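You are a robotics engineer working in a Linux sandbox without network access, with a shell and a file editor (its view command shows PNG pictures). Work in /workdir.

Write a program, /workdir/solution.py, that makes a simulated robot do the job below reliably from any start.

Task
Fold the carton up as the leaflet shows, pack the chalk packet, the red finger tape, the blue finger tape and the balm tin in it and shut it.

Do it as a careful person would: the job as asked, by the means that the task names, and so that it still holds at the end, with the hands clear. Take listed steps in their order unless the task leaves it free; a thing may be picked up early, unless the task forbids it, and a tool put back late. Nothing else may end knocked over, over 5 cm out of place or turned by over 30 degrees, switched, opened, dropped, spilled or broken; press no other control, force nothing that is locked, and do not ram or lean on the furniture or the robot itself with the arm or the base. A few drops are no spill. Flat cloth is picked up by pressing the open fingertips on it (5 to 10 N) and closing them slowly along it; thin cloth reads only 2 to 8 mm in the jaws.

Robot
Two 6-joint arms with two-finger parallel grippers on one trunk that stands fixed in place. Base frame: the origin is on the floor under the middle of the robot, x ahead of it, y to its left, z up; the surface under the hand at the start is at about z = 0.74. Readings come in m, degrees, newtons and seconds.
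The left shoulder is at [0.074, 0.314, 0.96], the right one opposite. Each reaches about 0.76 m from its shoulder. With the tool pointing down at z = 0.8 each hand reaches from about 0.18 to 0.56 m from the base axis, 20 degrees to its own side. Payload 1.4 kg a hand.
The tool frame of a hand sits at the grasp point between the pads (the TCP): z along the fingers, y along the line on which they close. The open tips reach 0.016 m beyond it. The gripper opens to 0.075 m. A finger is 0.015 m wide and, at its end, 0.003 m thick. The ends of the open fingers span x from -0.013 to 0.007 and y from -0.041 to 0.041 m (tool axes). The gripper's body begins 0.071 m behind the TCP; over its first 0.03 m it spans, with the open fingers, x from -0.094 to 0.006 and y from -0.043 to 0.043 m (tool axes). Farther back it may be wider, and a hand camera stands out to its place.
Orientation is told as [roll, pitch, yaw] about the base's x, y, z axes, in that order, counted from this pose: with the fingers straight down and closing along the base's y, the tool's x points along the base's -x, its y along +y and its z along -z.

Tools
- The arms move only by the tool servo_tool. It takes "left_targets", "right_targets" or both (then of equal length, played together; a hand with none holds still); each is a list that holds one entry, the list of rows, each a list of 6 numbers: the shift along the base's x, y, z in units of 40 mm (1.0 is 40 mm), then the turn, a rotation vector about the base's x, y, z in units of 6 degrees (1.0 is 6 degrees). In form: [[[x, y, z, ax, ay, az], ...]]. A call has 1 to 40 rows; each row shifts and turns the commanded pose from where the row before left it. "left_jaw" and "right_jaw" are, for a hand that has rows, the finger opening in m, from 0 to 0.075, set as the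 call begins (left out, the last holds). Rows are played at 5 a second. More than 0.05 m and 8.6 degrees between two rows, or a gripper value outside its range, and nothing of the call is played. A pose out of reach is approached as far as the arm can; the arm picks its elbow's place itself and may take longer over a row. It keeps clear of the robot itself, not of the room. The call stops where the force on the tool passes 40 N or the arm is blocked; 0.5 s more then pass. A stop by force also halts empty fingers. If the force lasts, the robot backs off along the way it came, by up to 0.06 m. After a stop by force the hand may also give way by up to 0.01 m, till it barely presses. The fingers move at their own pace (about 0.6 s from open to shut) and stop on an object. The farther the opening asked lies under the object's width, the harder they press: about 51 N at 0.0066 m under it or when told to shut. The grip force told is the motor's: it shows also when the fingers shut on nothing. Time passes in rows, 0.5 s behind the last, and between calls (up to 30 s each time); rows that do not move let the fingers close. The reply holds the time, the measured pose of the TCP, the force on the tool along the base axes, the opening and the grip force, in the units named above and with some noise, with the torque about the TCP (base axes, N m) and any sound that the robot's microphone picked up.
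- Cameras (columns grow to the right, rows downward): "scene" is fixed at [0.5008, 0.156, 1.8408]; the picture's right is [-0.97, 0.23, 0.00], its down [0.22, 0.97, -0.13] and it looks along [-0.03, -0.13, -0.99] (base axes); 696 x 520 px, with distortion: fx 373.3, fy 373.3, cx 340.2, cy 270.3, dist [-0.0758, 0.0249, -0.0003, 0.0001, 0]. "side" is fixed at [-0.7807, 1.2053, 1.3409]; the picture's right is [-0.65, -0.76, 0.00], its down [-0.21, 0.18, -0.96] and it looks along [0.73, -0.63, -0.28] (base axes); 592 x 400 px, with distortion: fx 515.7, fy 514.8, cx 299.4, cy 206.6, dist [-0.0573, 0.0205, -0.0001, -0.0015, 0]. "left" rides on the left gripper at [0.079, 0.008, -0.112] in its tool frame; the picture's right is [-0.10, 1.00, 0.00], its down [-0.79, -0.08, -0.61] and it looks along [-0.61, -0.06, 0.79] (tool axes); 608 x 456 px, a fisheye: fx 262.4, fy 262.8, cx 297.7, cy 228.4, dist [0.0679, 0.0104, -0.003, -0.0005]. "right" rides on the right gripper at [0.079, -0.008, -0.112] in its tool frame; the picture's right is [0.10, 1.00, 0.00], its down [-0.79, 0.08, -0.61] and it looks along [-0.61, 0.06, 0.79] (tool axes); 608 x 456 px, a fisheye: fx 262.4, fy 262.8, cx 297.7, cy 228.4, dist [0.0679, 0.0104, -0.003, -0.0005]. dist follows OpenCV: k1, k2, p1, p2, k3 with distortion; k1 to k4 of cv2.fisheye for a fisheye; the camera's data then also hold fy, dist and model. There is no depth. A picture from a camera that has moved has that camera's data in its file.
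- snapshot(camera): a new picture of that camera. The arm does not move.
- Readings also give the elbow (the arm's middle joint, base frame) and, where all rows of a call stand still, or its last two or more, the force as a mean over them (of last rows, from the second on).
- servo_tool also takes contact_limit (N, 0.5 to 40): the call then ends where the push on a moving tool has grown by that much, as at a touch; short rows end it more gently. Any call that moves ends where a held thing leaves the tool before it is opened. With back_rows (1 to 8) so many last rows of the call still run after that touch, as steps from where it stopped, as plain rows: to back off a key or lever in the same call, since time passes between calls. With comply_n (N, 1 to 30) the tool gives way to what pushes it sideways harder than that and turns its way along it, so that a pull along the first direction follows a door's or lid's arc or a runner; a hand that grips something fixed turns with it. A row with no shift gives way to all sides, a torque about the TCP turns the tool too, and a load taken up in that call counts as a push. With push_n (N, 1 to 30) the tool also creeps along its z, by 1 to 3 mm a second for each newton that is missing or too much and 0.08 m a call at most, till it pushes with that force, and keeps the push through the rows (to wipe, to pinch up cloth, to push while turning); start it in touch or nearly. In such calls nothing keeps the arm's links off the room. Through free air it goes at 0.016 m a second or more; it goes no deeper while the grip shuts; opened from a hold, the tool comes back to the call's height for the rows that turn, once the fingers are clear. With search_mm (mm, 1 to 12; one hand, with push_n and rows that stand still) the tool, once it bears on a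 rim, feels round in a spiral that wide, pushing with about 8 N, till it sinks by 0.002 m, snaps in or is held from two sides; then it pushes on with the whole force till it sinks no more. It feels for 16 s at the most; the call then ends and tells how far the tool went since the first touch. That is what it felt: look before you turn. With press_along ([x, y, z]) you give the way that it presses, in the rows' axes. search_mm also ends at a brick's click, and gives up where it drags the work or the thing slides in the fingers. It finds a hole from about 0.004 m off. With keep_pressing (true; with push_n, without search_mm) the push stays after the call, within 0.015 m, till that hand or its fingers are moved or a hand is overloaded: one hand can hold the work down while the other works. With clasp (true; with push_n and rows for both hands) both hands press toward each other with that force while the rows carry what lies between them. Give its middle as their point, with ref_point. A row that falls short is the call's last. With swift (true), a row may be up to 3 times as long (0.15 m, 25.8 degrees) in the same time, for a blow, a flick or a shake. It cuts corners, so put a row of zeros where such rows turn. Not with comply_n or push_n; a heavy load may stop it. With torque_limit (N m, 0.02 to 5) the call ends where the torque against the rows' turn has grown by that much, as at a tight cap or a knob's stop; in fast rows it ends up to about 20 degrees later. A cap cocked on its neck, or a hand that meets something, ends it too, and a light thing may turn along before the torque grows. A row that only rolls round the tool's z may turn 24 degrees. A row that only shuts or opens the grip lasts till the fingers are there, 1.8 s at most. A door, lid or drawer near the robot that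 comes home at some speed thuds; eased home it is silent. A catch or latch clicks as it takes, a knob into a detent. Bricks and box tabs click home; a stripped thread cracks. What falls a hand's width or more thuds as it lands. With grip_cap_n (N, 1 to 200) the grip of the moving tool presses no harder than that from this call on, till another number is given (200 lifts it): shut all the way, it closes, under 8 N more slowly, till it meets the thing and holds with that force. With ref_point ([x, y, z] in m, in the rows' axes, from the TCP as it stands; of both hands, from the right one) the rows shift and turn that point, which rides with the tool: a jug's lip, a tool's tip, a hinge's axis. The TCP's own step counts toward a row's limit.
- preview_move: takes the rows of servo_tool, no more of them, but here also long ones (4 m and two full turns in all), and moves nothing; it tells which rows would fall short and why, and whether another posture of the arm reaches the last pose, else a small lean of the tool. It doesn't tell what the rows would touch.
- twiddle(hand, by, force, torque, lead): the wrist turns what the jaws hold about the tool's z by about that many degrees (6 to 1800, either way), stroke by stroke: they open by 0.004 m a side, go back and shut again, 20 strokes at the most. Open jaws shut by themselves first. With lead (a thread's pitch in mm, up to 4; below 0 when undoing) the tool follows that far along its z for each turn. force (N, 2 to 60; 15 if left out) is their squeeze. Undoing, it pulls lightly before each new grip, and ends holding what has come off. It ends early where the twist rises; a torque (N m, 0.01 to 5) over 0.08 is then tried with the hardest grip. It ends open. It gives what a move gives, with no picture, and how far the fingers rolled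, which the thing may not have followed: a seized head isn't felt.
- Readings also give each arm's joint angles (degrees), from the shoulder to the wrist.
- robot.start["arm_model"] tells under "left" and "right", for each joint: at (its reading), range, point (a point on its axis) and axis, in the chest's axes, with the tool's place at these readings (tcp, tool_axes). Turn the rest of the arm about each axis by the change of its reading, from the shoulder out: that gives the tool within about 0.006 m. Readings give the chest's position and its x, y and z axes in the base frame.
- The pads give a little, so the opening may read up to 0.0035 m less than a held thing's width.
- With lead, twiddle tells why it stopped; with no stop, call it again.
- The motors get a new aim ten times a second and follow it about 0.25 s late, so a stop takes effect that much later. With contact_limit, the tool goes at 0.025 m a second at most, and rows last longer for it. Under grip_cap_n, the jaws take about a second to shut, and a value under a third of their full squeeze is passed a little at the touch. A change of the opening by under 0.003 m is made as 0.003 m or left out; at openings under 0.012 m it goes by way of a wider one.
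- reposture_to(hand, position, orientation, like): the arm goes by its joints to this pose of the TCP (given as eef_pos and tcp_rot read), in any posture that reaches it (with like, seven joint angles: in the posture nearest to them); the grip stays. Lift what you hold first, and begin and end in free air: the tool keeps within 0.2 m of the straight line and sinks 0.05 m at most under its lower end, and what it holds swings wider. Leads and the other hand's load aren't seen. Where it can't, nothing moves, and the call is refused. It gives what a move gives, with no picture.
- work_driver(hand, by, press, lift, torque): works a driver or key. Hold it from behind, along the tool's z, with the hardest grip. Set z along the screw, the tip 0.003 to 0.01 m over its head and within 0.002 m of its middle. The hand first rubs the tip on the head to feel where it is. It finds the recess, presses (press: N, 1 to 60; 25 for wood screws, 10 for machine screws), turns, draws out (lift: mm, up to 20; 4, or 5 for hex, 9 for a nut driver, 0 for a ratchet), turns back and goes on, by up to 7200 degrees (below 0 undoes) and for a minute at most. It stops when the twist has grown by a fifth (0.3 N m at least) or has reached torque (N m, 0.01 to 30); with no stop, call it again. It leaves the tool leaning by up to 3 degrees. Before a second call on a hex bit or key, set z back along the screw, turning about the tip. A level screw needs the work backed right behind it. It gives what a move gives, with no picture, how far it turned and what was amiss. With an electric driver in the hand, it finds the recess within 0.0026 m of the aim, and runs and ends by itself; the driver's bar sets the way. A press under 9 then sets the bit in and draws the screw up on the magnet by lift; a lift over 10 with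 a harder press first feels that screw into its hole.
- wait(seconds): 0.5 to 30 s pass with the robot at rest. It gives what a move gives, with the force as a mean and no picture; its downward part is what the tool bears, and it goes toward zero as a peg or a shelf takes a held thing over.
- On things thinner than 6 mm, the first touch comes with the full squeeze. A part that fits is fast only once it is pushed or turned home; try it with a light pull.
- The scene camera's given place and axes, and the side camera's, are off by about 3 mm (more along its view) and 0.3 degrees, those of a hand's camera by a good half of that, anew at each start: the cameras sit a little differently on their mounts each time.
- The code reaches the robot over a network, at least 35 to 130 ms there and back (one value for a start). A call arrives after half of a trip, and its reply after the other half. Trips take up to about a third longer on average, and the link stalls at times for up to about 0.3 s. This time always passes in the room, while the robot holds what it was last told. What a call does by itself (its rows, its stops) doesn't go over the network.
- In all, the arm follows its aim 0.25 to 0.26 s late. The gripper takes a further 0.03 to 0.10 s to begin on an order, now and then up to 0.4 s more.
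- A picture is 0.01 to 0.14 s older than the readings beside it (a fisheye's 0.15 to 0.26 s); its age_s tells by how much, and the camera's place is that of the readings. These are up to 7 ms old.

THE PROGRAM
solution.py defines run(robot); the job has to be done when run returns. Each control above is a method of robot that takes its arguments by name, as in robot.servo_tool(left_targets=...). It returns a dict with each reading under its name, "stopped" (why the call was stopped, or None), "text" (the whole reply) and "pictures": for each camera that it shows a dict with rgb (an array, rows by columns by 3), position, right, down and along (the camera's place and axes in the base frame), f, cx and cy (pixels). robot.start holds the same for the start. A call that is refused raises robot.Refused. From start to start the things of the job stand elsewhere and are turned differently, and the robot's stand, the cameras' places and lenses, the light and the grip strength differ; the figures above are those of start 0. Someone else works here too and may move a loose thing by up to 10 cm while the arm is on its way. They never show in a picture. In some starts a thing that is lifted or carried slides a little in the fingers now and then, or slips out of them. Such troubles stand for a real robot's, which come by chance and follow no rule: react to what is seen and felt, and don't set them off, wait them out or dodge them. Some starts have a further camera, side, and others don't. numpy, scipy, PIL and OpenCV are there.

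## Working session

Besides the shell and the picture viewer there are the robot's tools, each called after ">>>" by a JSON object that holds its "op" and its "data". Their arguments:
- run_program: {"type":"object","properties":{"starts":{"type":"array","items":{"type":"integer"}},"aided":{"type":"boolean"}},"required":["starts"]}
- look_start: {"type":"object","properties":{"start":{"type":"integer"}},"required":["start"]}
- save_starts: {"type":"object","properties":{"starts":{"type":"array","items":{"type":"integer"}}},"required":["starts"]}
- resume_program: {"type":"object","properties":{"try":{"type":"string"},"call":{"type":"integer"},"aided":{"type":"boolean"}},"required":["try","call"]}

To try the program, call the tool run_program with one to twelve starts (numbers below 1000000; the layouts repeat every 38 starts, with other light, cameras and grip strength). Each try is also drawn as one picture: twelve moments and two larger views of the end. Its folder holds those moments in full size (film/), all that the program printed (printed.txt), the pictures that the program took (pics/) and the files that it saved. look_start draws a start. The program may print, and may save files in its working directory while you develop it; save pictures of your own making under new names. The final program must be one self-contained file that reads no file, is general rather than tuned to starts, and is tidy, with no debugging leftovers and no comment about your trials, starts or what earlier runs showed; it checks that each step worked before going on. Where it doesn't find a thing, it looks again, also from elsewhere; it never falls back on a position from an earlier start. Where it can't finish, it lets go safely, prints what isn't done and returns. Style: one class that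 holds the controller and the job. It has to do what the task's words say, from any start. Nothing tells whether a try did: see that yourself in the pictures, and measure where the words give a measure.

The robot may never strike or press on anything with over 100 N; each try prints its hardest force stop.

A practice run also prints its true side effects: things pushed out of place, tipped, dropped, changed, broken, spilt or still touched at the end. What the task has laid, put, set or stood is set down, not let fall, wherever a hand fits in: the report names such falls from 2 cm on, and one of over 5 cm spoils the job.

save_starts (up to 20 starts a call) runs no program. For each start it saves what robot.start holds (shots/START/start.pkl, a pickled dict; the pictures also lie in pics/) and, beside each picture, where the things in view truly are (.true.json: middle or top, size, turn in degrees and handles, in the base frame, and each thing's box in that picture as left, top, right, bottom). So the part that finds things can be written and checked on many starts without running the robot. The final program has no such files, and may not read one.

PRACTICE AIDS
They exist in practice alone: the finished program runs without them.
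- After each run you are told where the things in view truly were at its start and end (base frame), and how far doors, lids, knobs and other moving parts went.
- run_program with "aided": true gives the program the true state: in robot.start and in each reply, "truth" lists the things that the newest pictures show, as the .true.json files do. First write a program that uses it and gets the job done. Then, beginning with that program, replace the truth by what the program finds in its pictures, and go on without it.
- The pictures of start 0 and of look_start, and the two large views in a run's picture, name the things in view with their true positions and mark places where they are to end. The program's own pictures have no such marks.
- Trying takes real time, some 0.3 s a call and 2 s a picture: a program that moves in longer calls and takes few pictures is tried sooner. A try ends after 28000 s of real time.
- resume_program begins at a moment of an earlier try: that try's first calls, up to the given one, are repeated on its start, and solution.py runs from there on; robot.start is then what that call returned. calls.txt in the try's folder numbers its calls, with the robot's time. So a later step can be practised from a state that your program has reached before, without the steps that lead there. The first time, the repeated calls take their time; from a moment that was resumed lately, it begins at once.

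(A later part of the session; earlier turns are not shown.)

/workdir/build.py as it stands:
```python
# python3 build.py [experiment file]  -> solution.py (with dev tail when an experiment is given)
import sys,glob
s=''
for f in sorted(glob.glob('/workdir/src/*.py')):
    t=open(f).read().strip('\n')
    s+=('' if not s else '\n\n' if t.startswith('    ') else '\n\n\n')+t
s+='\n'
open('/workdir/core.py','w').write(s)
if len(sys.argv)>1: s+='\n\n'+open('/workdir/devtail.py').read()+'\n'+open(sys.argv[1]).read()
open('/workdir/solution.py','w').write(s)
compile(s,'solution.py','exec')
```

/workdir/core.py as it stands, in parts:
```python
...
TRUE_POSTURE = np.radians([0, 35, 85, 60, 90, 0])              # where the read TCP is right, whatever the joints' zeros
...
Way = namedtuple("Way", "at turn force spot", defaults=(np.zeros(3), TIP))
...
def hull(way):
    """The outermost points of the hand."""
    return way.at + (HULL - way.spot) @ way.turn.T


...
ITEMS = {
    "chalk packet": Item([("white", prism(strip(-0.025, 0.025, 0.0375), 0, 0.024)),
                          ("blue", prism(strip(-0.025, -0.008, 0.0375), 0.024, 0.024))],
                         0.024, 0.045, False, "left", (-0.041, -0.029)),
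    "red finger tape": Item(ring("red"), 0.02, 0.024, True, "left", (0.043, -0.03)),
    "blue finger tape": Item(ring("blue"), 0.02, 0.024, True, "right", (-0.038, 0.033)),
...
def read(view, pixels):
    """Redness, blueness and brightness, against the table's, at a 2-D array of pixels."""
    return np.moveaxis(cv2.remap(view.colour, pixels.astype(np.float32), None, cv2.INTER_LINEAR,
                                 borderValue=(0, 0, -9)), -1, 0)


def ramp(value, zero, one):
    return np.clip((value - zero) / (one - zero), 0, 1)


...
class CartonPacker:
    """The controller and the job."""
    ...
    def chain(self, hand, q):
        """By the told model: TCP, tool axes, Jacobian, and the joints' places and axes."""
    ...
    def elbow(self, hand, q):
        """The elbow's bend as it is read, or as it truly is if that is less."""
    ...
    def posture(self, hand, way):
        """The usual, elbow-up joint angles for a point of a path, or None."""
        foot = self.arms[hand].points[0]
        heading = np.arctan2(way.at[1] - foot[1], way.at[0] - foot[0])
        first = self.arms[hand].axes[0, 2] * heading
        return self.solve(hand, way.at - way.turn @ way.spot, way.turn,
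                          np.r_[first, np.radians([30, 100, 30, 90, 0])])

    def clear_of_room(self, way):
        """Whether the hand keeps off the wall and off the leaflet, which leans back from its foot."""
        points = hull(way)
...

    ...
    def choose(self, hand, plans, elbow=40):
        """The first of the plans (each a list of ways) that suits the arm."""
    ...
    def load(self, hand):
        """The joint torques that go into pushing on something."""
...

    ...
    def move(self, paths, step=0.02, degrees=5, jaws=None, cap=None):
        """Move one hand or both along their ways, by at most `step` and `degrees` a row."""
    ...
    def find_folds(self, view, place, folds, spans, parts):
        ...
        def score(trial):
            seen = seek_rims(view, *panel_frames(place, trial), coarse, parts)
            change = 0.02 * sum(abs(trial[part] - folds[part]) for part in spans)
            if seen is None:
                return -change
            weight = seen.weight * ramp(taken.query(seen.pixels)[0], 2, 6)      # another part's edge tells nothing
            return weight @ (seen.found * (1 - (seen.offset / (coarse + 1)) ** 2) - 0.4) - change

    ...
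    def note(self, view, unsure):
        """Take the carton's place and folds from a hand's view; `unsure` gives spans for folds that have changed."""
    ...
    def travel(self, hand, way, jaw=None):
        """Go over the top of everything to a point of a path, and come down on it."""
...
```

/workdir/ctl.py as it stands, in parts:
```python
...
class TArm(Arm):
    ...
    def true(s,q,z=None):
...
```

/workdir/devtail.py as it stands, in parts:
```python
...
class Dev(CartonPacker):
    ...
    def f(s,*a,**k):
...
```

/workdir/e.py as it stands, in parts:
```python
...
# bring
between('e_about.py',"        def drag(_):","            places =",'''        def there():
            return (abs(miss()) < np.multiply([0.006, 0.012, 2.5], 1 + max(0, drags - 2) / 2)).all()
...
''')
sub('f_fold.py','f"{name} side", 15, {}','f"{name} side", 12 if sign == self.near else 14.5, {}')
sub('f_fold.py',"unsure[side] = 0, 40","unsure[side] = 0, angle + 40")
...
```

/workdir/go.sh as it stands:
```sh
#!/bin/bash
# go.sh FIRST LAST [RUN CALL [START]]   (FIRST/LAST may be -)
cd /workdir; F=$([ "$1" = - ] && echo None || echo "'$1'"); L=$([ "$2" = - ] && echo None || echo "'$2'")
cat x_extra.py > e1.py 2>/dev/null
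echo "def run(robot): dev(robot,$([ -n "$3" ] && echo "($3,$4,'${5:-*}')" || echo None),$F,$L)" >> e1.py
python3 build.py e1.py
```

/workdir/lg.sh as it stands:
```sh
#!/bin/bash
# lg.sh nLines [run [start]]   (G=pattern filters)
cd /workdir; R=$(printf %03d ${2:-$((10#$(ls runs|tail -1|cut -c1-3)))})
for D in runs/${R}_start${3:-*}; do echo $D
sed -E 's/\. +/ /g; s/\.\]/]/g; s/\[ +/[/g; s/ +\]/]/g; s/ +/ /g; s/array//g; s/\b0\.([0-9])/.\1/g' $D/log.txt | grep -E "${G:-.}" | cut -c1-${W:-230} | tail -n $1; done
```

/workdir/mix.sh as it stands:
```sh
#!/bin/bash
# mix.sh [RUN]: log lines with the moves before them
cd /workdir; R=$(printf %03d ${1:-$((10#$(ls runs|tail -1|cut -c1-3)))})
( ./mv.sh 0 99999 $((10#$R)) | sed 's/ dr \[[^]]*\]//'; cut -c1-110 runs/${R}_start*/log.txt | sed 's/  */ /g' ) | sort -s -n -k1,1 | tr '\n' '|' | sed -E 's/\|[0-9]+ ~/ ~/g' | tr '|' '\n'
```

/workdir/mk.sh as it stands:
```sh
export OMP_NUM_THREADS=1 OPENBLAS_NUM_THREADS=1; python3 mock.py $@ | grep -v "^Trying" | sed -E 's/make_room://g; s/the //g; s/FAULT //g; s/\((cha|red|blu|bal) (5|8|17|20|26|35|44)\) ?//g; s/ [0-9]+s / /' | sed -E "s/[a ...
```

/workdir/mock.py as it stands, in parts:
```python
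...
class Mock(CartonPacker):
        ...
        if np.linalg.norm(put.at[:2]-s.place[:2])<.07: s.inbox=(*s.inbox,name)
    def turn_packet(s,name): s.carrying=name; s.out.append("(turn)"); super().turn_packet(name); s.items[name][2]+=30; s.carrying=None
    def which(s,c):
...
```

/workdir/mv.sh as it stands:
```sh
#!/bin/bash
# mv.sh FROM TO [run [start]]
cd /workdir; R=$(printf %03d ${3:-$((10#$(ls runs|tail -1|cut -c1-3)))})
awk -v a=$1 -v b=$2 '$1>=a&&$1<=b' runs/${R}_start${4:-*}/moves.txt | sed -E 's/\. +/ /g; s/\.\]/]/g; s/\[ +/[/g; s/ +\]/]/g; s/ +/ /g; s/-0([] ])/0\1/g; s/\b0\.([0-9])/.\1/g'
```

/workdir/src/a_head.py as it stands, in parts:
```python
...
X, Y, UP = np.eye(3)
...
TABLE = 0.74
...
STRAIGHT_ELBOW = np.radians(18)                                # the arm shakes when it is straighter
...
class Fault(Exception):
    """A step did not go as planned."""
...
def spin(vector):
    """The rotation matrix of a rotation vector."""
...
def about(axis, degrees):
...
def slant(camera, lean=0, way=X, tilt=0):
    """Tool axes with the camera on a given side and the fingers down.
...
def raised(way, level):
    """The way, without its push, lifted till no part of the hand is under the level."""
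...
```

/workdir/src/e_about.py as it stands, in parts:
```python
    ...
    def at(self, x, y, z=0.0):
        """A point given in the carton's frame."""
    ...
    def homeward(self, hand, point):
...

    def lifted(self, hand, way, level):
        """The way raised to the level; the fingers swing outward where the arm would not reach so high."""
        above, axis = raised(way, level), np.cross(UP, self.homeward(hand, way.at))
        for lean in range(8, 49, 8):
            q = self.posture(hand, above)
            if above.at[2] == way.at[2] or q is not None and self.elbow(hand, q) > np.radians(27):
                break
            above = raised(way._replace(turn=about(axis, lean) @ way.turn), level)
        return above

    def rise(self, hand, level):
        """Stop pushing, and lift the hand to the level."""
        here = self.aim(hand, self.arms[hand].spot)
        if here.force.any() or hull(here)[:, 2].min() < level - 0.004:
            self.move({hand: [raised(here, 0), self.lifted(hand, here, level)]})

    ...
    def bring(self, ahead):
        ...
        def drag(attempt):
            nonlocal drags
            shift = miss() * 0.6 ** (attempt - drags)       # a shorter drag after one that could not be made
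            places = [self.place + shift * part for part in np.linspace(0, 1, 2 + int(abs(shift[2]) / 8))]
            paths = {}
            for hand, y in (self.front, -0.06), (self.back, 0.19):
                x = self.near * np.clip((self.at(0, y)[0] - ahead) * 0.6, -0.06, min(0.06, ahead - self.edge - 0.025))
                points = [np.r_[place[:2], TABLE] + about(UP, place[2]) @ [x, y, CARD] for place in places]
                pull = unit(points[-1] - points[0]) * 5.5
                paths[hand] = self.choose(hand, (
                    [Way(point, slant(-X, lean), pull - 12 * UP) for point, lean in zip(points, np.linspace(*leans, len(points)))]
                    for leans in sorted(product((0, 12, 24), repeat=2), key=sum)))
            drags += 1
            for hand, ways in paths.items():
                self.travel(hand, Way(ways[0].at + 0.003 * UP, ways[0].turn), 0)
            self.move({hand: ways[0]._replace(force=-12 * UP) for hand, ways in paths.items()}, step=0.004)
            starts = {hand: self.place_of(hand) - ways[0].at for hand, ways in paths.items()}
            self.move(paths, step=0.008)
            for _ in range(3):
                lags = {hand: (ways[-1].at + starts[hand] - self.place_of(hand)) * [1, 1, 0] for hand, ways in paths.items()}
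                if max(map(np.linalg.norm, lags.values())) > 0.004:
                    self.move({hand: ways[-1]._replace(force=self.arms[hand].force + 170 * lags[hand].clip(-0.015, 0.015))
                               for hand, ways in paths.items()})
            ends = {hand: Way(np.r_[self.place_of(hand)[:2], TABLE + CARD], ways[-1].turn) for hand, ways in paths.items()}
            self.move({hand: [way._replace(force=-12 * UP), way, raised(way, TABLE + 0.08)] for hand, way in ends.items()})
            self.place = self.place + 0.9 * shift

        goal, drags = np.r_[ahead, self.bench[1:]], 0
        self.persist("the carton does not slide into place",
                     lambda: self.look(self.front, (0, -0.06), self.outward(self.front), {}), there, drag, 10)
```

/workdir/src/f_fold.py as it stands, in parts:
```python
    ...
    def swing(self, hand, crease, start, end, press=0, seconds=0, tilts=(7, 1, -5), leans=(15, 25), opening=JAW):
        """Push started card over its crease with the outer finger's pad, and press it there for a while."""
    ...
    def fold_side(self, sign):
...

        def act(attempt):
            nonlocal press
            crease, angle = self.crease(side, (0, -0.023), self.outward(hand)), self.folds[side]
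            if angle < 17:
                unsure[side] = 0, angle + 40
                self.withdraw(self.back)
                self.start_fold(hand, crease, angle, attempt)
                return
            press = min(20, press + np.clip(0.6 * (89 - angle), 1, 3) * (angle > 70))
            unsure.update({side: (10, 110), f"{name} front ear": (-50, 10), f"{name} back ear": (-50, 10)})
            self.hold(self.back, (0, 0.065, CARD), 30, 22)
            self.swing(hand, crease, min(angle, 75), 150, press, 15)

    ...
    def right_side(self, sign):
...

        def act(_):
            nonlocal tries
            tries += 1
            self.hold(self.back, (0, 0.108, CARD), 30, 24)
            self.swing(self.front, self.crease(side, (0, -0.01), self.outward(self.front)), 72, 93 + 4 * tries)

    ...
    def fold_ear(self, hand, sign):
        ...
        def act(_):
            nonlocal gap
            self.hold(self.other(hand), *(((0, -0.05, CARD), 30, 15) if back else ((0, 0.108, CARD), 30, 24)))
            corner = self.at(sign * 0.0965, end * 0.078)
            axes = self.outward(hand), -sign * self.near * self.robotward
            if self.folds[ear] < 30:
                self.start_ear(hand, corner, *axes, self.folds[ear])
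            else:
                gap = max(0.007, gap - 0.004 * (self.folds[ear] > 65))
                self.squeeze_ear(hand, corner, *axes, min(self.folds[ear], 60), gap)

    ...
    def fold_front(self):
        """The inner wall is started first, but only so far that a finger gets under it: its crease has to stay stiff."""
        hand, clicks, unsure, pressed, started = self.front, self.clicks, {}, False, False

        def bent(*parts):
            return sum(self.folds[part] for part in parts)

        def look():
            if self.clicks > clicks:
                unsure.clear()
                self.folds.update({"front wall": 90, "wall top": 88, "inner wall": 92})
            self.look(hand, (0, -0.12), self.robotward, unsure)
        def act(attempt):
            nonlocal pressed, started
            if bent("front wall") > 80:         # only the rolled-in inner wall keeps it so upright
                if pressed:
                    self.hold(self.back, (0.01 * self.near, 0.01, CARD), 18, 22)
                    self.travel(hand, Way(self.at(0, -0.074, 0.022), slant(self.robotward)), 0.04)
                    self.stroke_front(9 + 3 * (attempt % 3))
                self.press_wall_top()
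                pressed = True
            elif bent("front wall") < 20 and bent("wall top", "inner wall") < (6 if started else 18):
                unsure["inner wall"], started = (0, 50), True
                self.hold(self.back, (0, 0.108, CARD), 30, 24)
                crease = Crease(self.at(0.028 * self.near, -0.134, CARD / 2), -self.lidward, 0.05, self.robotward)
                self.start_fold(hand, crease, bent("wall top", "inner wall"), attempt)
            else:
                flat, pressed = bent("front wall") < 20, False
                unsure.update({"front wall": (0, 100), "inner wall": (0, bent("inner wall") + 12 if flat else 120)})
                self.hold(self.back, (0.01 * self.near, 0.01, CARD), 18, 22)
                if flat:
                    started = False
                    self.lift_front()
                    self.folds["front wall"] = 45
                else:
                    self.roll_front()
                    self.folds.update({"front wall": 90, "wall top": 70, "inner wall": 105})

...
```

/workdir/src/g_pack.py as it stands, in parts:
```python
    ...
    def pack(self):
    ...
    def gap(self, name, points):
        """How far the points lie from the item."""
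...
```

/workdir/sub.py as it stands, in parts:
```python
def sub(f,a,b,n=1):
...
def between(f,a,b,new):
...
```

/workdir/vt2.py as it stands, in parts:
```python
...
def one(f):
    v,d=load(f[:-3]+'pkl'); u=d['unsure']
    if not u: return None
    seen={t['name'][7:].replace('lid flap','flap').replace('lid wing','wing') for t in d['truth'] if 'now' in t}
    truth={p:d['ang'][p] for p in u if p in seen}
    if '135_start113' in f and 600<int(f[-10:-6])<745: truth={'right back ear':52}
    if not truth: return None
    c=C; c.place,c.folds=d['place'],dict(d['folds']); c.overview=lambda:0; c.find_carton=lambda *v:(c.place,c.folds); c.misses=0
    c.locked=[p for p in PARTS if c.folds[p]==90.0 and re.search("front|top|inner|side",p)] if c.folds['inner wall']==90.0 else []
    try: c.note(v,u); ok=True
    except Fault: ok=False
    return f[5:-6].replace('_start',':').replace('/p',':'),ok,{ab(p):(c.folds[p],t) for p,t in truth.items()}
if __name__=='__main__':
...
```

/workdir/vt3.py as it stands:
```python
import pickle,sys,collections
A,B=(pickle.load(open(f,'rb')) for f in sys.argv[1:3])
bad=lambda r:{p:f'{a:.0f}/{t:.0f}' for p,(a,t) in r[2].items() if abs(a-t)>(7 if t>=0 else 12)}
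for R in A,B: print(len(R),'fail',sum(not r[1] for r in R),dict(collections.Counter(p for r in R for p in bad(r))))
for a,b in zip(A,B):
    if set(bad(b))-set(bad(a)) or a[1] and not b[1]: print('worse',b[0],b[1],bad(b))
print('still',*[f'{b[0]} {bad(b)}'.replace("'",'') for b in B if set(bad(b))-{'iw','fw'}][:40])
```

```bash
cd /workdir && cat > ed.py <<'E'
s=open('vt2.py').read()
s=s.replace("    try: c.note(v,u)","    if c.folds['lid']>80: c.folds['flap']=85\n    try: c.note(v,u)")
s=s.replace("    return f[5:-6]","    if 'inner wall' in truth and 'wall top' in d['ang']: truth['inner wall']+=d['ang']['wall top']; c.folds['inner wall']+=c.folds['wall top']\n    return f[5:-6]")
s=s.replace("    if not truth: return None","    if not truth or len(sys.argv)>2 and not set(u)&{'lid','inner wall'}: return None")
open('vt2.py','w').write(s)
E
python3 ed.py; export OMP_NUM_THREADS=1; python3 vt2.py vB.pkl x; cp core.py core_new.py; cp solution.py sol_new.py
python3 - <<'E'
s=open('core.py').read()
s=s.replace("weight = seen.weight * ramp(taken.query(seen.pixels)[0], 2, 6)","weight = seen.weight").replace("** 2) - 0.4) - change","** 2) - 0.4 * seen.clear) - change")
open('core.py','w').write(s)
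E
python3 vt2.py vA.pkl x; python3 build.py; python3 vt3.py vA.pkl vB.pkl | cut -c1-1500; python3 - <<'E'
import pickle
B=pickle.load(open('/workdir/vB.pkl','rb'))
print(*[f"{r[0]} {r[2]['iw'][0]:.0f}/{r[2]['iw'][1]:.0f}"+(f"(fw {r[2]['fw'][0]:.0f})" if 'fw' in r[2] else '')+';' for r in B if 'iw' in r[2] and abs(r[2]['iw'][0]-r[2]['iw'][1])>7 and r[0][:3]!='099'][:60])
E
```

```text
238 fail 0 {'iw': 48}
238 fail 0 {'iw': 61}
worse 099:40:0859 True {'iw': '15/25'}
worse 099:41:0999 True {'iw': '0/9'}
worse 099:41:1061 True {'iw': '20/28'}
worse 108:51:0777 True {'iw': '21/8'}
worse 108:52:0897 True {'iw': '18/7'}
worse 108:59:1132 True {'iw': '15/7'}
worse 108:59:1153 True {'iw': '15/7'}
worse 108:59:1237 True {'iw': '16/7'}
worse 108:59:1279 True {'iw': '17/7'}
worse 108:62:0873 True {'iw': '18/8'}
worse 123:67:0854 True {'iw': '21/31'}
worse 123:67:1148 True {'iw': '130/113'}
worse 123:69:0872 True {'iw': '20/28'}
worse 123:72:0956 True {'iw': '18/27'}
still
108:48:0959 144/179(fw 88); 108:51:0777 21/8; 108:52:0897 18/7; 108:52:0947 14/6; 108:52:0968 20/5; 108:52:1073 164/179(fw 88); 108:54:1094 142/179(fw 88); 108:55:0898 142/178(fw 88); 108:55:0984 142/179(fw 88); 108:56:0869 13/6; 108:56:0932 17/9; 108:59:1006 15/6; 108:59:1027 15/8; 108:59:1048 15/7; 108:59:1069 15/7; 108:59:1090 17/7; 108:59:1111 15/7; 108:59:1132 15/7; 108:59:1153 15/7; 108:59:1174 15/6; 108:59:1195 15/7; 108:59:1216 14/7; 108:59:1237 16/7; 108:59:1258 14/7; 108:59:1279 17/7; 108:59:1306 15/7; 108:61:0837 19/5; 108:61:0942 162/178(fw 90); 108:61:0976 160/177(fw 88); 108:61:1030 159/179(fw 88); 108:62:0873 18/8; 108:62:0915 18/26; 123:65:0947 93/178(fw 88); 123:65:0980 92/177(fw 88); 123:65:1028 136/179(fw 88); 123:66:0942 141/178(fw 88); 123:66:0976 95/177(fw 88); 123:66:1024 140/179(fw 88); 123:67:0800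 16/6; 123:67:0854 21/31; 123:67:1148 130/113(fw 55); 123:68:0810 16/25; 123:69:0872 20/28; 123:69:0976 144/178(fw 88); 123:69:1009 91/177(fw 88); 123:69:1057 144/179(fw 88); 123:72:0902 11/0; 123:72:0956 18/27; 123:73:0854 164/178(fw 88); 123:73:0888 92/177(fw 88); 123:73:0936 144/178(fw 88); 123:73:0970 94/177(fw 88); 123:73:1018 144/179(fw 88);
```

```bash
cd /workdir && cat > ed.py <<'E'
from sub import *
between('e_about.py','    def lifted(self','    def rise(self','''    def lifted(self, hand, way, level):
        """The way raised to the level; the fingers swing outward, or toward plumb, where the arm would not reach so high."""
        axis, plumb = np.cross(UP, self.homeward(hand, way.at)), np.cross(UP, way.turn[:, 2])
        swings = sorted(product(range(0, 49, 8), (0, 0.3, 0.6, 1)), key=lambda swing: swing[0] + 45 * swing[1])
        for bend, (lean, share) in product((np.radians(27), STRAIGHT_ELBOW), swings):
            above = raised(way._replace(turn=about(axis, lean) @ spin(plumb * share) @ way.turn), level)
            q = self.posture(hand, above)
            if above.at[2] == way.at[2] or q is not None and self.elbow(hand, q) > bend:
                return above
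        raise Fault(f"the {hand} hand cannot get up so high")

''')
sub('e_about.py','''            self.move({hand: [way._replace(force=-12 * UP), way, raised(way, TABLE + 0.08)] for hand, way in ends.items()})
            self.place = self.place + 0.9 * shift
''','''            self.place = self.place + 0.9 * shift
            self.move({hand: [way._replace(force=-12 * UP), way, self.lifted(hand, way, TABLE + 0.08)]
                       for hand, way in ends.items()})
''')
sub('f_fold.py','''        def act(_):
            nonlocal gap
''','''        def act(attempt):
            nonlocal gap
''')
sub('f_fold.py','''            if self.folds[ear] < 30:
                self.start_ear''','''            if self.folds[ear] < 30 and attempt % 3 < 2:
                self.start_ear''')
sub('f_fold.py','min(self.folds[ear], 60), gap)','np.clip(self.folds[ear], 30, 60), gap)')
sub('f_fold.py','''        hand, clicks, unsure, pressed, started = self.front, self.clicks, {}, False, False
''','''        hand, clicks, unsure, pressed, started, lifts = self.front, self.clicks, {}, False, False, 0
''')
sub('f_fold.py','nonlocal pressed, started','nonlocal pressed, started, lifts')
sub('f_fold.py','< (6 if started else 18):','< (6 if started else 12 + 6 * lifts):')
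sub('f_fold.py','''                    started = False
''','''                    started, lifts = False, lifts + 1
''')
E
python3 ed.py && cat sub.py && python3 build.py && python3 - <<'E'
from off import *
t=slant(-X,0,Y,45); print(t[:,2], (spin(np.cross(UP,t[:,2]))@t)[:,2])
E
```

```text
def sub(f,a,b,n=1):
    f='/workdir/src/'+f if not f.startswith('/') else f
    s=open(f).read(); assert s.count(a)>=1,(f,a); assert n==0 or s.count(a)==1,('many',a); open(f,'w').write(s.replace(a,b))
def between(f,a,b,new):
    f='/workdir/src/'+f if not f.startswith('/') else f
    s=open(f).read(); i=s.index(a); j=s.index(b,i+1) if b else len(s); open(f,'w').write(s[:i]+new+s[j:])
[ 0.     0.707 -0.707] [ 0.     0.078 -0.997]
```

```bash
cd /workdir && ls old; grep -l "def draw_near" old/* runs/13[0-4]*/solution.py 2>/dev/null; grep -h -A22 "def draw_near" runs/133_start57/solution.py old/*.py 2>/dev/null | head -40; ./mix.sh 133 2>/dev/null | head -50 | cut -c1-170; cat dn.py
```

```text
a1.py
a2.py
a3.py
a4.py
a5.py
chk.py
f_fold_099.py
f_fold_108.py
f_fold_118.py
f_fold_123.py
fing.py
lay.py
ortho.py
parts.py
prim.py
stages.py
x_prim_ctx7.py
runs/130_start67/solution.py
runs/131_start57/solution.py
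runs/132_start57/solution.py
runs/133_start57/solution.py
    def draw_near(self, name):
        """Slide a packet that cannot be taken where it lies toward the arm, under the edge of one finger's pad."""
        def plan(lean, side):
            turns = [slant(homeward, lean - 120 * slide, side, 15) for slide in slides]
            return [Way(top + homeward * slide, turn, 4 * homeward - 6 * UP, finger(turn, side, 0.06))
                    for slide, turn in zip(slides, turns)]

        item, place, slides = ITEMS[name], self.items[name], (0, 0.1)
        homeward = self.homeward(item.hand, place)
        top = np.r_[place[:2], TABLE + item.height] + homeward * 0.008
        start, end = self.choose(item.hand, (plan(lean, sign * np.cross(UP, homeward))
                                             for lean in (24, 36, 45, 51, 55) for sign in (1, -1)), elbow=28)
        self.travel(item.hand, Way(start.at + 0.005 * UP, start.turn, spot=start.spot), 0.06)
        self.move({item.hand: start._replace(force=-6 * UP)})
        self.move({item.hand: [start, end, end._replace(force=-6 * UP)]}, step=0.006)
        self.rise(item.hand, TABLE + 0.06)
        self.items[name] = place + np.r_[homeward[:2] * 0.08, 0]

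    def pack(self):
        for name in ITEMS:
            self.pack_item(name)

    def packed(self, name):
1517 r [73 301 196] err [-1.5 .4 1.6] F [0 0 0] w 74.5 g .1
1519 r [137 390 182] err [1.3 3.1 2] F [0 -1 -2] w 74.5 g .1
1521 r [139 392 141] err [-.2 .9 .9] F [0 0 -1] w 74.5 g .1
1524 l [-1 -11 90] err [.3 3.8 -.7] F [0 -1 -1] w .0 g 46.3
1526 l [-264 -325 93] err [-.9 -.5 3] F [1 0 -1] w 74.5 g .1
1528 item chal 0.88 [ 0.737 0.413 282. ] e=[-0. 3.] z=0.752 tilt=0
1530 l [-339 -338 66] err [-1.4 .9 4.9] F [0 0 0] w 59.5 g .0
1532 l [-340 -338 38] err [.1 1.2 6.5] F [1 0 -1] w 59.5 g .0
1533 = over [([0.736, 0.405, 0.752], -78.0, 0)] tip [733. 413. 778.] F [ 1. -0. -1.] [-0.3, -0.6, 1.1]
1535 l [-346 -341 36] err [5.4 3.8 11.7] F [1 0 -13] w 59.8 g 1.1
1536 = pressed [([0.736, 0.405, 0.752], -78.0, 0)] tip [738. 416. 776.] F [ 1. -0. -13.] [-0.6, 0.2, 11.1
1538 l [-332 -323 38] err [-7.7 -14.9 13.8] F [-3 -1 -18] w 59.8 g 2.0
1539 = pull [([0.734, 0.405, 0.755], -78.0, 9)] tip [725. 397. 778.] F [ -3. -1. -18.] [-0.2, 0.2, 18.8]
1541 l [-321 -319 46] err [-8.3 -17 21.5] F [-1 -1 -19] w 59.5 g .0
1542 = 0.01 [([0.72, 0.406, 0.765], -75.0, 90)] tip [715. 394. 786.] F [ -1. -1. -19.] [8.7, 3.3, -1.2]
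1544 l [-308 -318 46] err [-11.1 -17.7 21.8] F [-1 -1 -19] w 59.5 g .1
1545 = 0.02 [([0.72, 0.406, 0.765], -75.0, 90)] tip [702. 391. 786.] F [ -1. -1. -19.] [7.0, 1.8, -1.3]
1547 l [-283 -313 49] err [-16.3 -19.9 25.1] F [-1 -1 -18] w 59.5 g .0
1548 = 0.04 [([0.72, 0.406, 0.765], -75.0, 90)] tip [677. 386. 789.] F [ -1. -1. -18.] [7.2, 2.1, -1.6]
1549 EXC [('dev', 1973), ('<lambda>', 1991), ('_x', 1990), ('rise', 1015), ('move', 656), ('play', 1938), ('pl
1550 truth {'f': 53, 'rbe': 93, 'rw': 90, 'rs': 90, 'l': -1, 'bw': 35, 'lw': 94, 'rfe': 90, 'lbe': 88, 'fw': 8
from core import *
import pickle,glob
c=CartonPacker.__new__(CartonPacker); c.__dict__.update(pickle.load(open(glob.glob('runs/099_start57/st_1515*')[0],'rb')))
for h,A in c.arms.items():
    if not hasattr(A,'bias'): A.bias=c.chain(h,TRUE_POSTURE)[2][:3]; A.error[10:13]+=A.bias@A.error[:6]
place=np.array([.737,.413,282]); hw=c.homeward('left',place)
print(np.degrees(c.arms['left'].limits).round().tolist(),c.foot,c.leaflet[:,1].max())
for tilt,op in (28,.045),(15,.06),(10,.075):
  for lean in 36,45,52,58:
    o=[]
    for sg in 1,-1:
        side=sg*np.cross(UP,hw); t=slant(hw,lean,side,tilt); w=Way(np.r_[place[:2],TABLE+.024]+hw*.012-side*.015,t,4*hw-6*UP,finger(t,side,op))
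        q=c.posture('left',w); o.append(None if q is None else (np.degrees(q).round().tolist(),round(np.degrees(c.elbow('left',q))),c.clear_of_room(w),round((hull(w)[:,2].min()-TABLE)*1e3)))
    print(tilt,lean,o)
```

```bash
cd /workdir && python3 - <<'E'
import json
d=json.load(open('shots/19/pics/000_scene.true.json')); T=d if isinstance(d,list) else d['things']
for t in T:
    if not t['name'].startswith('carton'): print({k:v for k,v in t.items() if k in('name','centre','size','yaw')})
E
cat > dn.py <<'E'
from core import *
import pickle,glob
c=CartonPacker.__new__(CartonPacker); c.__dict__.update(pickle.load(open(glob.glob('runs/099_start57/st_1515*')[0],'rb')))
for h,A in c.arms.items():
    if not hasattr(A,'bias'): A.bias=c.chain(h,TRUE_POSTURE)[2][:3]; A.error[10:13]+=A.bias@A.error[:6]
place=np.array([.737,.413,282]); hw=c.homeward('left',place); print(c.arms['left'].points[0],np.degrees(c.arms['left'].error[:6]).round(1))
side=np.cross(UP,hw)
def mx(t):
    best=None
    for e in np.arange(-.08,.08,.004):
        w=Way(np.r_[place[:2],TABLE+.024]-hw*e,t); q=c.posture('left',w)
        if q is not None and np.degrees(c.elbow('left',q))>=28: best=(round(e*1e3),np.degrees(q).round().tolist(),round((hull(w)[[1,2,3,4,6,7,8,9],2].min()-TABLE)*1e3),c.clear_of_room(w))
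    return best
for lean in 45,51,55,60: print('under',lean,mx(slant(hw,lean)))
for lean in 45,55,60,65,70:
    for sg in 1,-1: print('rolled',lean,sg,mx(slant(sg*side,0,-hw,lean)))
for lean in 45,50,55: print('over',lean,mx(slant(-hw,-lean)))
E
python3 dn.py
```

```text
{'name': 'chalk packet', 'centre': [0.736, 0.405, 0.752], 'size': [0.075, 0.05, 0.024], 'yaw': -78.0}
{'name': 'finger tape', 'centre': [0.445, 0.372, 0.75], 'size': [0.048, 0.048, 0.02], 'yaw': -85.0}
{'name': 'finger tape', 'centre': [0.502, -0.229, 0.75], 'size': [0.048, 0.048, 0.02], 'yaw': -83.0}
{'name': 'balm tin', 'centre': [0.742, -0.264, 0.75], 'size': [0.05, 0.05, 0.02], 'yaw': 109.0}
[0.05996  0.299988 0.9188  ] [-0.2  0.5  0.8  0.4 -0.6  6.6]
under 45 (-8, [-9.0, 76.0, 39.0, 19.0, 91.0, -6.0], 49, np.True_)
under 51 (12, [-9.0, 77.0, 41.0, 10.0, 91.0, -6.0], 32, np.True_)
under 55 (28, [-9.0, 80.0, 38.0, 6.0, 91.0, -6.0], 20, np.True_)
under 60 (40, [-9.0, 80.0, 41.0, -2.0, 91.0, -6.0], 5, np.True_)
rolled 45 1 (20, [-13.0, 78.0, 41.0, 14.0, 88.0, 81.0], 55, np.True_)
rolled 45 -1 (20, [-4.0, 79.0, 40.0, 15.0, 94.0, -93.0], 55, np.True_)
rolled 55 1 (48, [-13.0, 83.0, 40.0, 1.0, 88.0, 81.0], 34, np.True_)
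rolled 55 -1 (48, [-4.0, 83.0, 39.0, 2.0, 95.0, -93.0], 34, np.True_)
rolled 60 1 (60, [-13.0, 86.0, 38.0, -5.0, 88.0, 82.0], 23, np.True_)
rolled 60 -1 (60, [-4.0, 86.0, 37.0, -4.0, 95.0, -94.0], 23, np.True_)
rolled 65 1 (68, [-13.0, 88.0, 37.0, -12.0, 87.0, 82.0], 13, np.True_)
rolled 65 -1 (64, [-4.0, 87.0, 40.0, -14.0, 95.0, -94.0], 13, np.True_)
rolled 70 1 (72, [-13.0, 91.0, 38.0, -20.0, 87.0, 82.0], 2, np.True_)
rolled 70 -1 (72, [-4.0, 91.0, 37.0, -19.0, 95.0, -95.0], 2, np.True_)
over 45 None
over 50 None
over 55 None
```

```bash
cd /workdir && cp src/g_pack.py old/g_pack_135.py && cat > ed.py <<'E'
from sub import *
between('g_pack.py','''        if take or ITEMS[name].round:''','    def pack(self):','''        if take:
            raise Fault(f"the {name} cannot be set aside")
        self.draw_near(name)

    def draw_near(self, name):
        """Hook the shut fingers over the far edge of an item that cannot be taken where it lies, and pull it nearer."""
        def plan(length, tilt, sign):
            return [Way(hook + pull * part, slant(sign * np.cross(UP, homeward), 0, -homeward, tilt - 170 * part))
                    for part in np.linspace(0, length, 4)]

        def free(length):
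            track = np.r_[place[:2], TABLE] + np.linspace(0, length, 8)[:, None] * pull
            return all(self.gap(other, track).min() > item.radius + 0.005 for other in set(self.items) - {name})

        item, place = ITEMS[name], self.items[name]
        homeward, axes = self.homeward(item.hand, place), about(UP, place[2]).T[:2]
        pull = homeward if item.round else max([*axes, *-axes], key=homeward.dot)
        depth = (item.solids[0][1][:, :2] @ axes @ pull).max()
        hook = np.r_[place[:2], TABLE + item.height - 0.008] - pull * (depth + 0.017)
        plans = product(filter(free, (0.17, 0.1, 0.05)), (35, 45, 50, 55, 59), (1, -1))
        start, *ways = self.choose(item.hand, (plan(*choice) for choice in plans), elbow=28)
        self.travel(item.hand, start, 0)
        self.move({item.hand: ways + [ways[-1]._replace(at=ways[-1].at - 0.01 * pull)]}, step=0.007)
        self.rise(item.hand, TABLE + 0.06)
        self.items[name] = place + np.r_[(ways[-1].at - start.at - 0.01 * pull)[:2], 0]

''')
E
python3 ed.py && sed -i 's/turn_packet/draw_near/g' devtail.py mock.py && sed -i 's/ s.items\[name\]\[2\]+=30;//' mock.py && ./go.sh chal shut 99 1515 57
```

```text
(no output)
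```

>>> {"op": "resume_program", "data": {"try": "runs/099_start57", "call": 1515, "aided": true}}

```text
start 57: the program ran to its end; ended at 2019 s after 435 calls; force stops 0; side effects: none; picture: runs/136_start57/film.png
truly, at the start (base frame, m): carton middle [0.522, 0.134, 0.741], turned 148.0 degrees; chalk packet middle [0.736, 0.405, 0.752], turned -78.0 degrees; carton inside top [0.521, 0.133, 0.743], turned 148.0 degrees; finger tape middle [0.445, 0.372, 0.75], turned -85.0 degrees; finger tape middle [0.502, -0.229, 0.75], turned -83.0 degrees; balm tin middle [0.742, -0.264, 0.75], turned 109.0 degrees; carton right lid wing middle [0.316, 0.016, 0.741], turned to 0.0 degrees (shut 90.0, open 0.0); carton right side middle [0.42, 0.199, 0.741], turned to 0.0 degrees (shut 90.0, open 0.0); carton right back ear middle [0.363, 0.109, 0.741], turned to 0.0 degrees (shut 90.0, open 0.0); carton lid flap middle [0.36, -0.123, 0.741], turned to 0.0 degrees (shut 90.0, open 0.0); carton lid middle [0.411, -0.041, 0.741], turned to -0.0 degrees (shut 90.0, open 0.0); carton right front ear middle [0.477, 0.29, 0.741], turned to -0.0 degrees (shut 90.0, open 0.0); carton back wall middle [0.465, 0.044, 0.741], turned to -0.0 degrees (shut 90.0, open 0.0); carton front wall middle [0.579, 0.224, 0.741], turned to -0.0 degrees (shut 90.0, open 0.0); carton left lid wing middle [0.504, -0.103, 0.741], turned to 0.0 degrees (shut 90.0, open 0.0); carton wall top middle [0.594, 0.248, 0.741], turned to -0.0 degrees (shut 90.0, open 0.0)
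truly, at the end (base frame, m): carton middle [0.407, 0.063, 0.741], turned -177.0 degrees; chalk packet middle [0.365, 0.033, 0.755], turned 3.0 degrees; carton inside top [0.407, 0.062, 0.743], turned -177.0 degrees; finger tape middle [0.451, 0.041, 0.753], turned 177.0 degrees; balm tin middle [0.448, 0.106, 0.753], turned -162.0 degrees; carton wall top middle [0.403, 0.142, 0.791], turned to 89.2 degrees (shut 90.0, open 0.0); carton front wall middle [0.403, 0.145, 0.766], turned to 89.4 degrees (shut 90.0, open 0.0); carton inner wall middle [0.403, 0.138, 0.767], turned to 89.9 degrees (shut 90.0, open 0.0); carton lid flap middle [0.404, 0.133, 0.767], turned to 85.8 degrees (shut 90.0, open 0.0); carton lid middle [0.407, 0.056, 0.789], turned to 93.9 degrees (shut 90.0, open 0.0); carton right lid wing middle [0.315, 0.055, 0.77], turned to 89.5 degrees (shut 90.0, open 0.0); carton right side middle [0.311, 0.059, 0.766], turned to 90.1 degrees (shut 90.0, open 0.0); carton left side middle [0.503, 0.068, 0.766], turned to 89.7 degrees (shut 90.0, open 0.0); carton right back ear middle [0.342, -0.018, 0.766], turned to 89.4 degrees (shut 90.0, open 0.0); carton back wall middle [0.411, -0.019, 0.766], turned to 87.5 degrees (shut 90.0, open 0.0)
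truly, parts that move: carton right lid wing turns from 90 (shut) to 0 (open) degrees: 0 at the start, 0 to 89.5 on the way, 89.5 at the end; carton right side turns from 90 (shut) to 0 (open) degrees: 0 at the start, 0 to 90.1 on the way, 90.1 at the end; carton right back ear turns from 90 (shut) to 0 (open) degrees: 0 at the start, 0 to 92.6 on the way, 89.4 at the end; carton lid flap turns from 90 (shut) to 0 (open) degrees: 0 at the start, 0 to 111.7 on the way, 85.8 at the end; carton lid turns from 90 (shut) to 0 (open) degrees: -0 at the start, -1.4 to 94.9 on the way, 93.9 at the end; carton right front ear turns from 90 (shut) to 0 (open) degrees: -0 at the start, -0 to 90.1 on the way, 90.1 at the end; carton back wall turns from 90 (shut) to 0 (open) degrees: -0 at the start, -0 to 90.5 on the way, 87.5 at the end; carton front wall turns from 90 (shut) to 0 (open) degrees: -0 at the start, -0 to 90.5 on the way, 89.4 at the end
```

```bash
cd /workdir && ./lg.sh 50 | cut -c1-200
```

```text
runs/136_start57
1776 item balm .81 [.458 .096 0] e=[4 2] z=.753 tilt=0
1776 #### shut t=1907 real=193
1787 le [.411 .054] 182.0 q=.76 e=[-.7 -3.7 -0] wt=97/89 iw=84/90 rs=98/90 rw=99/90
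1787 > close_lid
1797 ~ bw=35 f=53 rw=90 
1808 ~ l=-1 f=53 lw=94 rw=90 
1811 ~ bw=58 l=1 f=53 lw=94 rw=90 
1814 ~ bw=71 l=3 f=53 lw=94 rw=90 
1817 ~ bw=80 l=4 f=53 lw=94 rw=90 
1820 ~ bw=88 l=6 f=53 lw=94 rw=90 
1823 ~ bw=90 l=16 f=53 lw=94 rw=90 
1826 ~ bw=90 l=31 f=53 lw=94 rw=90 
1829 ~ bw=90 l=40 f=53 lw=94 rw=90 
1832 ~ bw=90 l=49 f=53 lw=94 rw=90 
1835 ~ bw=90 l=58 f=53 lw=94 rw=90 
1838 ~ bw=90 l=61 f=53 lw=94 rw=90 
1841 ~ bw=90 l=62 f=53 lw=94 rw=90 
1844 ~ bw=90 l=62 f=53 lw=94 rw=90 
1847 ~ bw=90 l=63 f=53 lw=94 rw=90 
1850 ~ bw=90 l=63 f=53 lw=94 rw=90 
1853 ~ bw=90 l=63 f=55 lw=94 rw=90 
1856 ~ bw=90 l=63 f=55 lw=94 rw=90 
1859 ~ bw=90 l=63 f=56 lw=94 rw=90 
1862 ~ bw=90 l=63 f=56 lw=94 rw=90 
1865 ~ bw=90 l=63 f=65 lw=94 rw=90 
1868 ~ bw=90 l=63 f=69 lw=94 rw=90 
1871 ~ bw=90 l=63 f=72 lw=94 rw=90 
1874 ~ bw=90 l=63 f=73 lw=94 rw=90 
1877 ~ bw=90 l=62 f=85 lw=94 rw=90 
1880 ~ bw=90 l=62 f=87 lw=94 rw=90 
1883 ~ bw=90 l=62 f=98 lw=94 rw=90 
1886 ~ bw=89 l=62 f=106 lw=94 rw=90 
1889 ~ bw=89 l=62 f=106 lw=94 rw=90 
1892 ~ bw=89 l=63 f=106 lw=94 rw=90 
1895 ~ bw=89 l=63 f=107 lw=94 rw=90 
1898 ~ bw=89 l=63 f=107 lw=94 rw=90 
1901 ~ bw=89 l=64 f=108 lw=94 rw=90 
1904 ~ bw=90 l=64 f=110 lw=94 rw=90 
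1907 ~ bw=90 l=65 f=112 lw=94 rw=90 
1910 ~ bw=90 l=65 f=112 lw=94 rw=90 
1913 ~ bw=90 l=66 f=111 lw=94 rw=90 
1915 ~ bw=90 l=66 f=111 lw=94 rw=90 
1918 ~ bw=87 l=85 f=105 lw=94 rw=90 
1920 ~ bw=87 l=85 f=104 lw=94 rw=90 
1923 ~ bw=87 l=87 f=102 lw=94 rw=90 
1926 ~ bw=88 l=95 f=84 lw=93 rw=90 
1928 > press_lid
1949 le [.406 .064] 182.5 q=.93 e=[-1.9 -3.5 -.5] wt=97/89 iw=84/90 bw=88/88 l=93/94 rbe=96/89 rw=99/90
1949 #### end t=2018 real=363
1950 truth {'f': 86, 'rbe': 89, 'rw': 90, 'rs': 90, 'l': 94, 'bw': 88, 'lw': 93, 'rfe': 90, 'lbe': 89, 'fw': 89, 'wt': 89, 'iw': 90, 'ls': 90, 'lfe': 90}
```

```bash
cd /workdir; grep -v "~" runs/136_start57/log.txt | head -32 | cut -c1-170; head -30 runs/136_start57/moves.txt | cut -c1-120
```

```text
1515 #### pack_item chalk packet t=1616 real=0
1528   le [0.412 0.056] 182.2 q=0.76 e=[-0.3 -1.9  0.2]
1528    item chal 0.00 None 
1533    item chal 0.88 [  0.736   0.413 282.   ] e=[-1.  3.] z=0.752 tilt=0
1533  > set_aside chalk packet
1533  > draw_near chalk packet
1549   le [0.411 0.055] 182.0 q=0.77 e=[-0.8 -3.   0. ]
1549    item chal 0.00 None 
1554    item chal 0.92 [  0.58   0.38 282.  ] e=[-1.  3.] z=0.752 tilt=0
1554  > set_aside chalk packet
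1556  > carry chalk packet
1580   le [0.411 0.055] 182.1 q=0.70 e=[-1.5 -3.3  0.1]
1580    item chal 0.00 None 
1585    item chal 0.92 [0.582 0.38  4.   ] e=[-0.  3.] z=0.752 tilt=0
1587  > carry chalk packet
1611   le [0.413 0.057] 182.4 q=0.72 e=[ 0.4 -1.1  0.4] wt=95/89 iw=85/90
1611    item chal 0.88 [0.371 0.024 2.   ] e=[ 1. -1.] z=0.755 tilt=0
1611 #### pack_item red finger tape t=1725 real=77
1616   le [0.412 0.057] 182.4 q=0.72 e=[ 0.4 -1.4  0.4] wt=96/89 iw=84/90
1616    item red  0.00 None 
1621    item red  0.88 [0.445 0.422 0.   ] e=[-0.  1.] z=0.75 tilt=0
1623  > carry red finger tape
1647   le [0.413 0.056] 182.5 q=0.71 e=[ 0.9 -1.4  0.5] wt=97/89 iw=83/90
1647    item red  0.96 [0.459 0.03  0.   ] e=[ 3. -2.] z=0.753 tilt=0
1647 #### pack_item blue finger tape t=1762 real=101
1658   ri [0.414 0.059] 182.3 q=0.65 e=[2.1 0.7 0.3] wt=97/89 iw=84/90
1658    item blue 0.00 None 
1667    item blue 0.86 [ 0.506 -0.348  0.   ] e=[-1. -2.] z=0.75 tilt=0
1669  > carry blue finger tape
1694   ri [0.417 0.058] 182.0 q=0.67 e=[ 4.6 -0.1 -0. ] wt=97/89 iw=84/90
1694    item blue 0.85 [0.374 0.094 0.   ] e=[2. 3.] z=0.753 tilt=0
1694 #### pack_item balm tin t=1818 real=135
1517 r [ 73. 301. 196.] err [-1.5  0.4  1.6] dr [-0.  0.  0.] F [ 0. -0.  0.] w 74.5 g 0.1
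1519 r [138. 390. 182.] err [0.9 3.2 2. ] dr [ 0. -1. -0.] F [-0. -1. -1.] w 74.5 g 0.1
1521 r [139. 393. 141.] err [-0.2  0.2  0.9] dr [ 0. -0.  0.] F [-0. -0. -1.] w 74.5 g 0.1
1524 l [ -1. -12.  89.] err [-0.   3.8 -2. ] dr [0. 0. 0.] F [-0. -1. -1.] w 0.0 g 46.3
1526 l [-20. -12. 120.] err [0.3 2.1 0.3] dr [-0.  0.  0.] F [-0. -1. -2.] w 74.5 g 0.1
1531 l [-258. -333.   95.] err [-1.1  1.6  5.3] dr [ 0. -0.  0.] F [ 1.  0. -2.] w 74.5 g 0.0
1536 l [-379. -352.   89.] err [-0.1  0.4  5.6] dr [ 1. -0. -1.] F [ 1.  0. -1.] w 0.0 g 45.5
1538 l [-379. -354.   23.] err [0.1 2.  6.7] dr [ 0. -0.  0.] F [ 2. -0. -1.] w 0.0 g 45.9
1540 l [-222. -324.   20.] err [ 0.9 -0.1  3.7] dr [ 0. -0. -0.] F [ 0. -0. -0.] w 0.0 g 45.9
1542 l [-218. -323.   69.] err [-3.1 -1.2 -9. ] dr [ 0.  1. -0.] F [-1.  0.  2.] w 0.0 g 46.0
1545 l [-221. -325.   90.] err [-0.2  0.1 -4.9] dr [ 0.  0. -0.] F [-1.  0.  1.] w 0.0 g 45.9
1547 l [-22. -11. 123.] err [1.7 0.8 3.5] dr [-0. -0.  0.] F [-0. -1. -2.] w 74.5 g 0.1
1552 l [-171. -318.   92.] err [1.2 0.7 1.7] dr [ 0. -1.  0.] F [-0. -0. -0.] w 74.5 g 0.1
1558 l [-179. -319.   53.] err [-1.4  0.   3. ] dr [ 0. -0.  1.] F [-0. -0.  0.] w 74.5 g 0.0
1560 l [-184. -320.   10.] err [3.8 1.1 4.4] dr [ 0. -1. -0.] F [-0. -0. -1.] w 74.5 g 0.1
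1561 l [-180. -318.    2.] err [-0.1 -0.6 -4.2] dr [-0. -0. -0.] F [-1.  0.  2.] w 51.4 g 9.2
1563 l [-175. -317.   21.] err [-5.  -1.5 -8.5] dr [-0.  1. -0.] F [-0.  0.  2.] w 51.4 g 8.3
1565 l [-177. -318.   41.] err [-3.5 -0.5 -9.4] dr [-0.  1. -0.] F [0. 0. 2.] w 51.4 g 8.0
1567 l [-175. -316.   42.] err [-4.6  1.4 -8.2] dr [ 0.  1. -1.] F [-0. -0.  2.] w 51.4 g 7.8
1568 l [-176. -315.   42.] err [-4.2  0.9 -7.7] dr [-0.  1.  0.] F [-1. -0.  2.] w 51.4 g 8.5
1570 l [-181. -315.    8.] err [1.  1.4 2.7] dr [ 0. -1.  0.] F [-0. -0. -0.] w 51.4 g 7.2
1571 l [-180. -315.    5.] err [-0.2  1.3  0.1] dr [ 0. -0.  0.] F [-0. -0.  0.] w 62.3 g 0.1
1573 l [-175. -314.   64.] err [-4.3  0.1 -6.3] dr [-0.  1.  0.] F [-0. -0.  2.] w 62.3 g 0.1
1576 l [-174. -314.   71.] err [-5.3  0.1 -6.5] dr [-0.  1.  0.] F [-0. -0.  2.] w 62.3 g 0.1
1578 l [-16. -12. 119.] err [-4.3  1.9 -1.4] dr [ 0.  0. -0.] F [-0.  0.  1.] w 74.9 g 0.1
1583 l [-173. -315.   93.] err [2.  2.5 3. ] dr [ 0. -1.  0.] F [ 0. -0. -1.] w 74.9 g 0.1
1589 l [-182. -320.   52.] err [-1.4  0.8  1.6] dr [ 0. -0.  0.] F [-1. -0.  0.] w 74.9 g 0.1
1591 l [-185. -320.   10.] err [1.5 1.3 4. ] dr [ 0. -1. -0.] F [-0. -0. -1.] w 74.9 g 0.1
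1592 l [-184. -320.    6.] err [0.6 0.9 0.2] dr [-0. -0. -0.] F [-0. -0.  0.] w 49.3 g 8.0
1594 l [-178. -319.   20.] err [ -5.3  -0.1 -10.2] dr [-0.  1. -0.] F [-0. -0.  2.] w 49.3 g 7.6
```

```bash
cd /workdir && python3 build.py && (SEED=100 timeout 570 ./mk.sh 2>&1 | grep -vE '^[0-9]+: (\[[a-z_]+ [0-9.]+\] ?|\([a-z]+ [0-9]+\) ?)*$' | tail -20); ./go.sh - -
```

```text
19: [sides 0.464] [e_lid 0.452] [e_lid 0.459] (turn) pack:table -0.006 (bal 48) 
20: get_bearings:chest l [0.22 0.49 1.02] [sides 0.419] (cha 38) 
32: (turn) 
```

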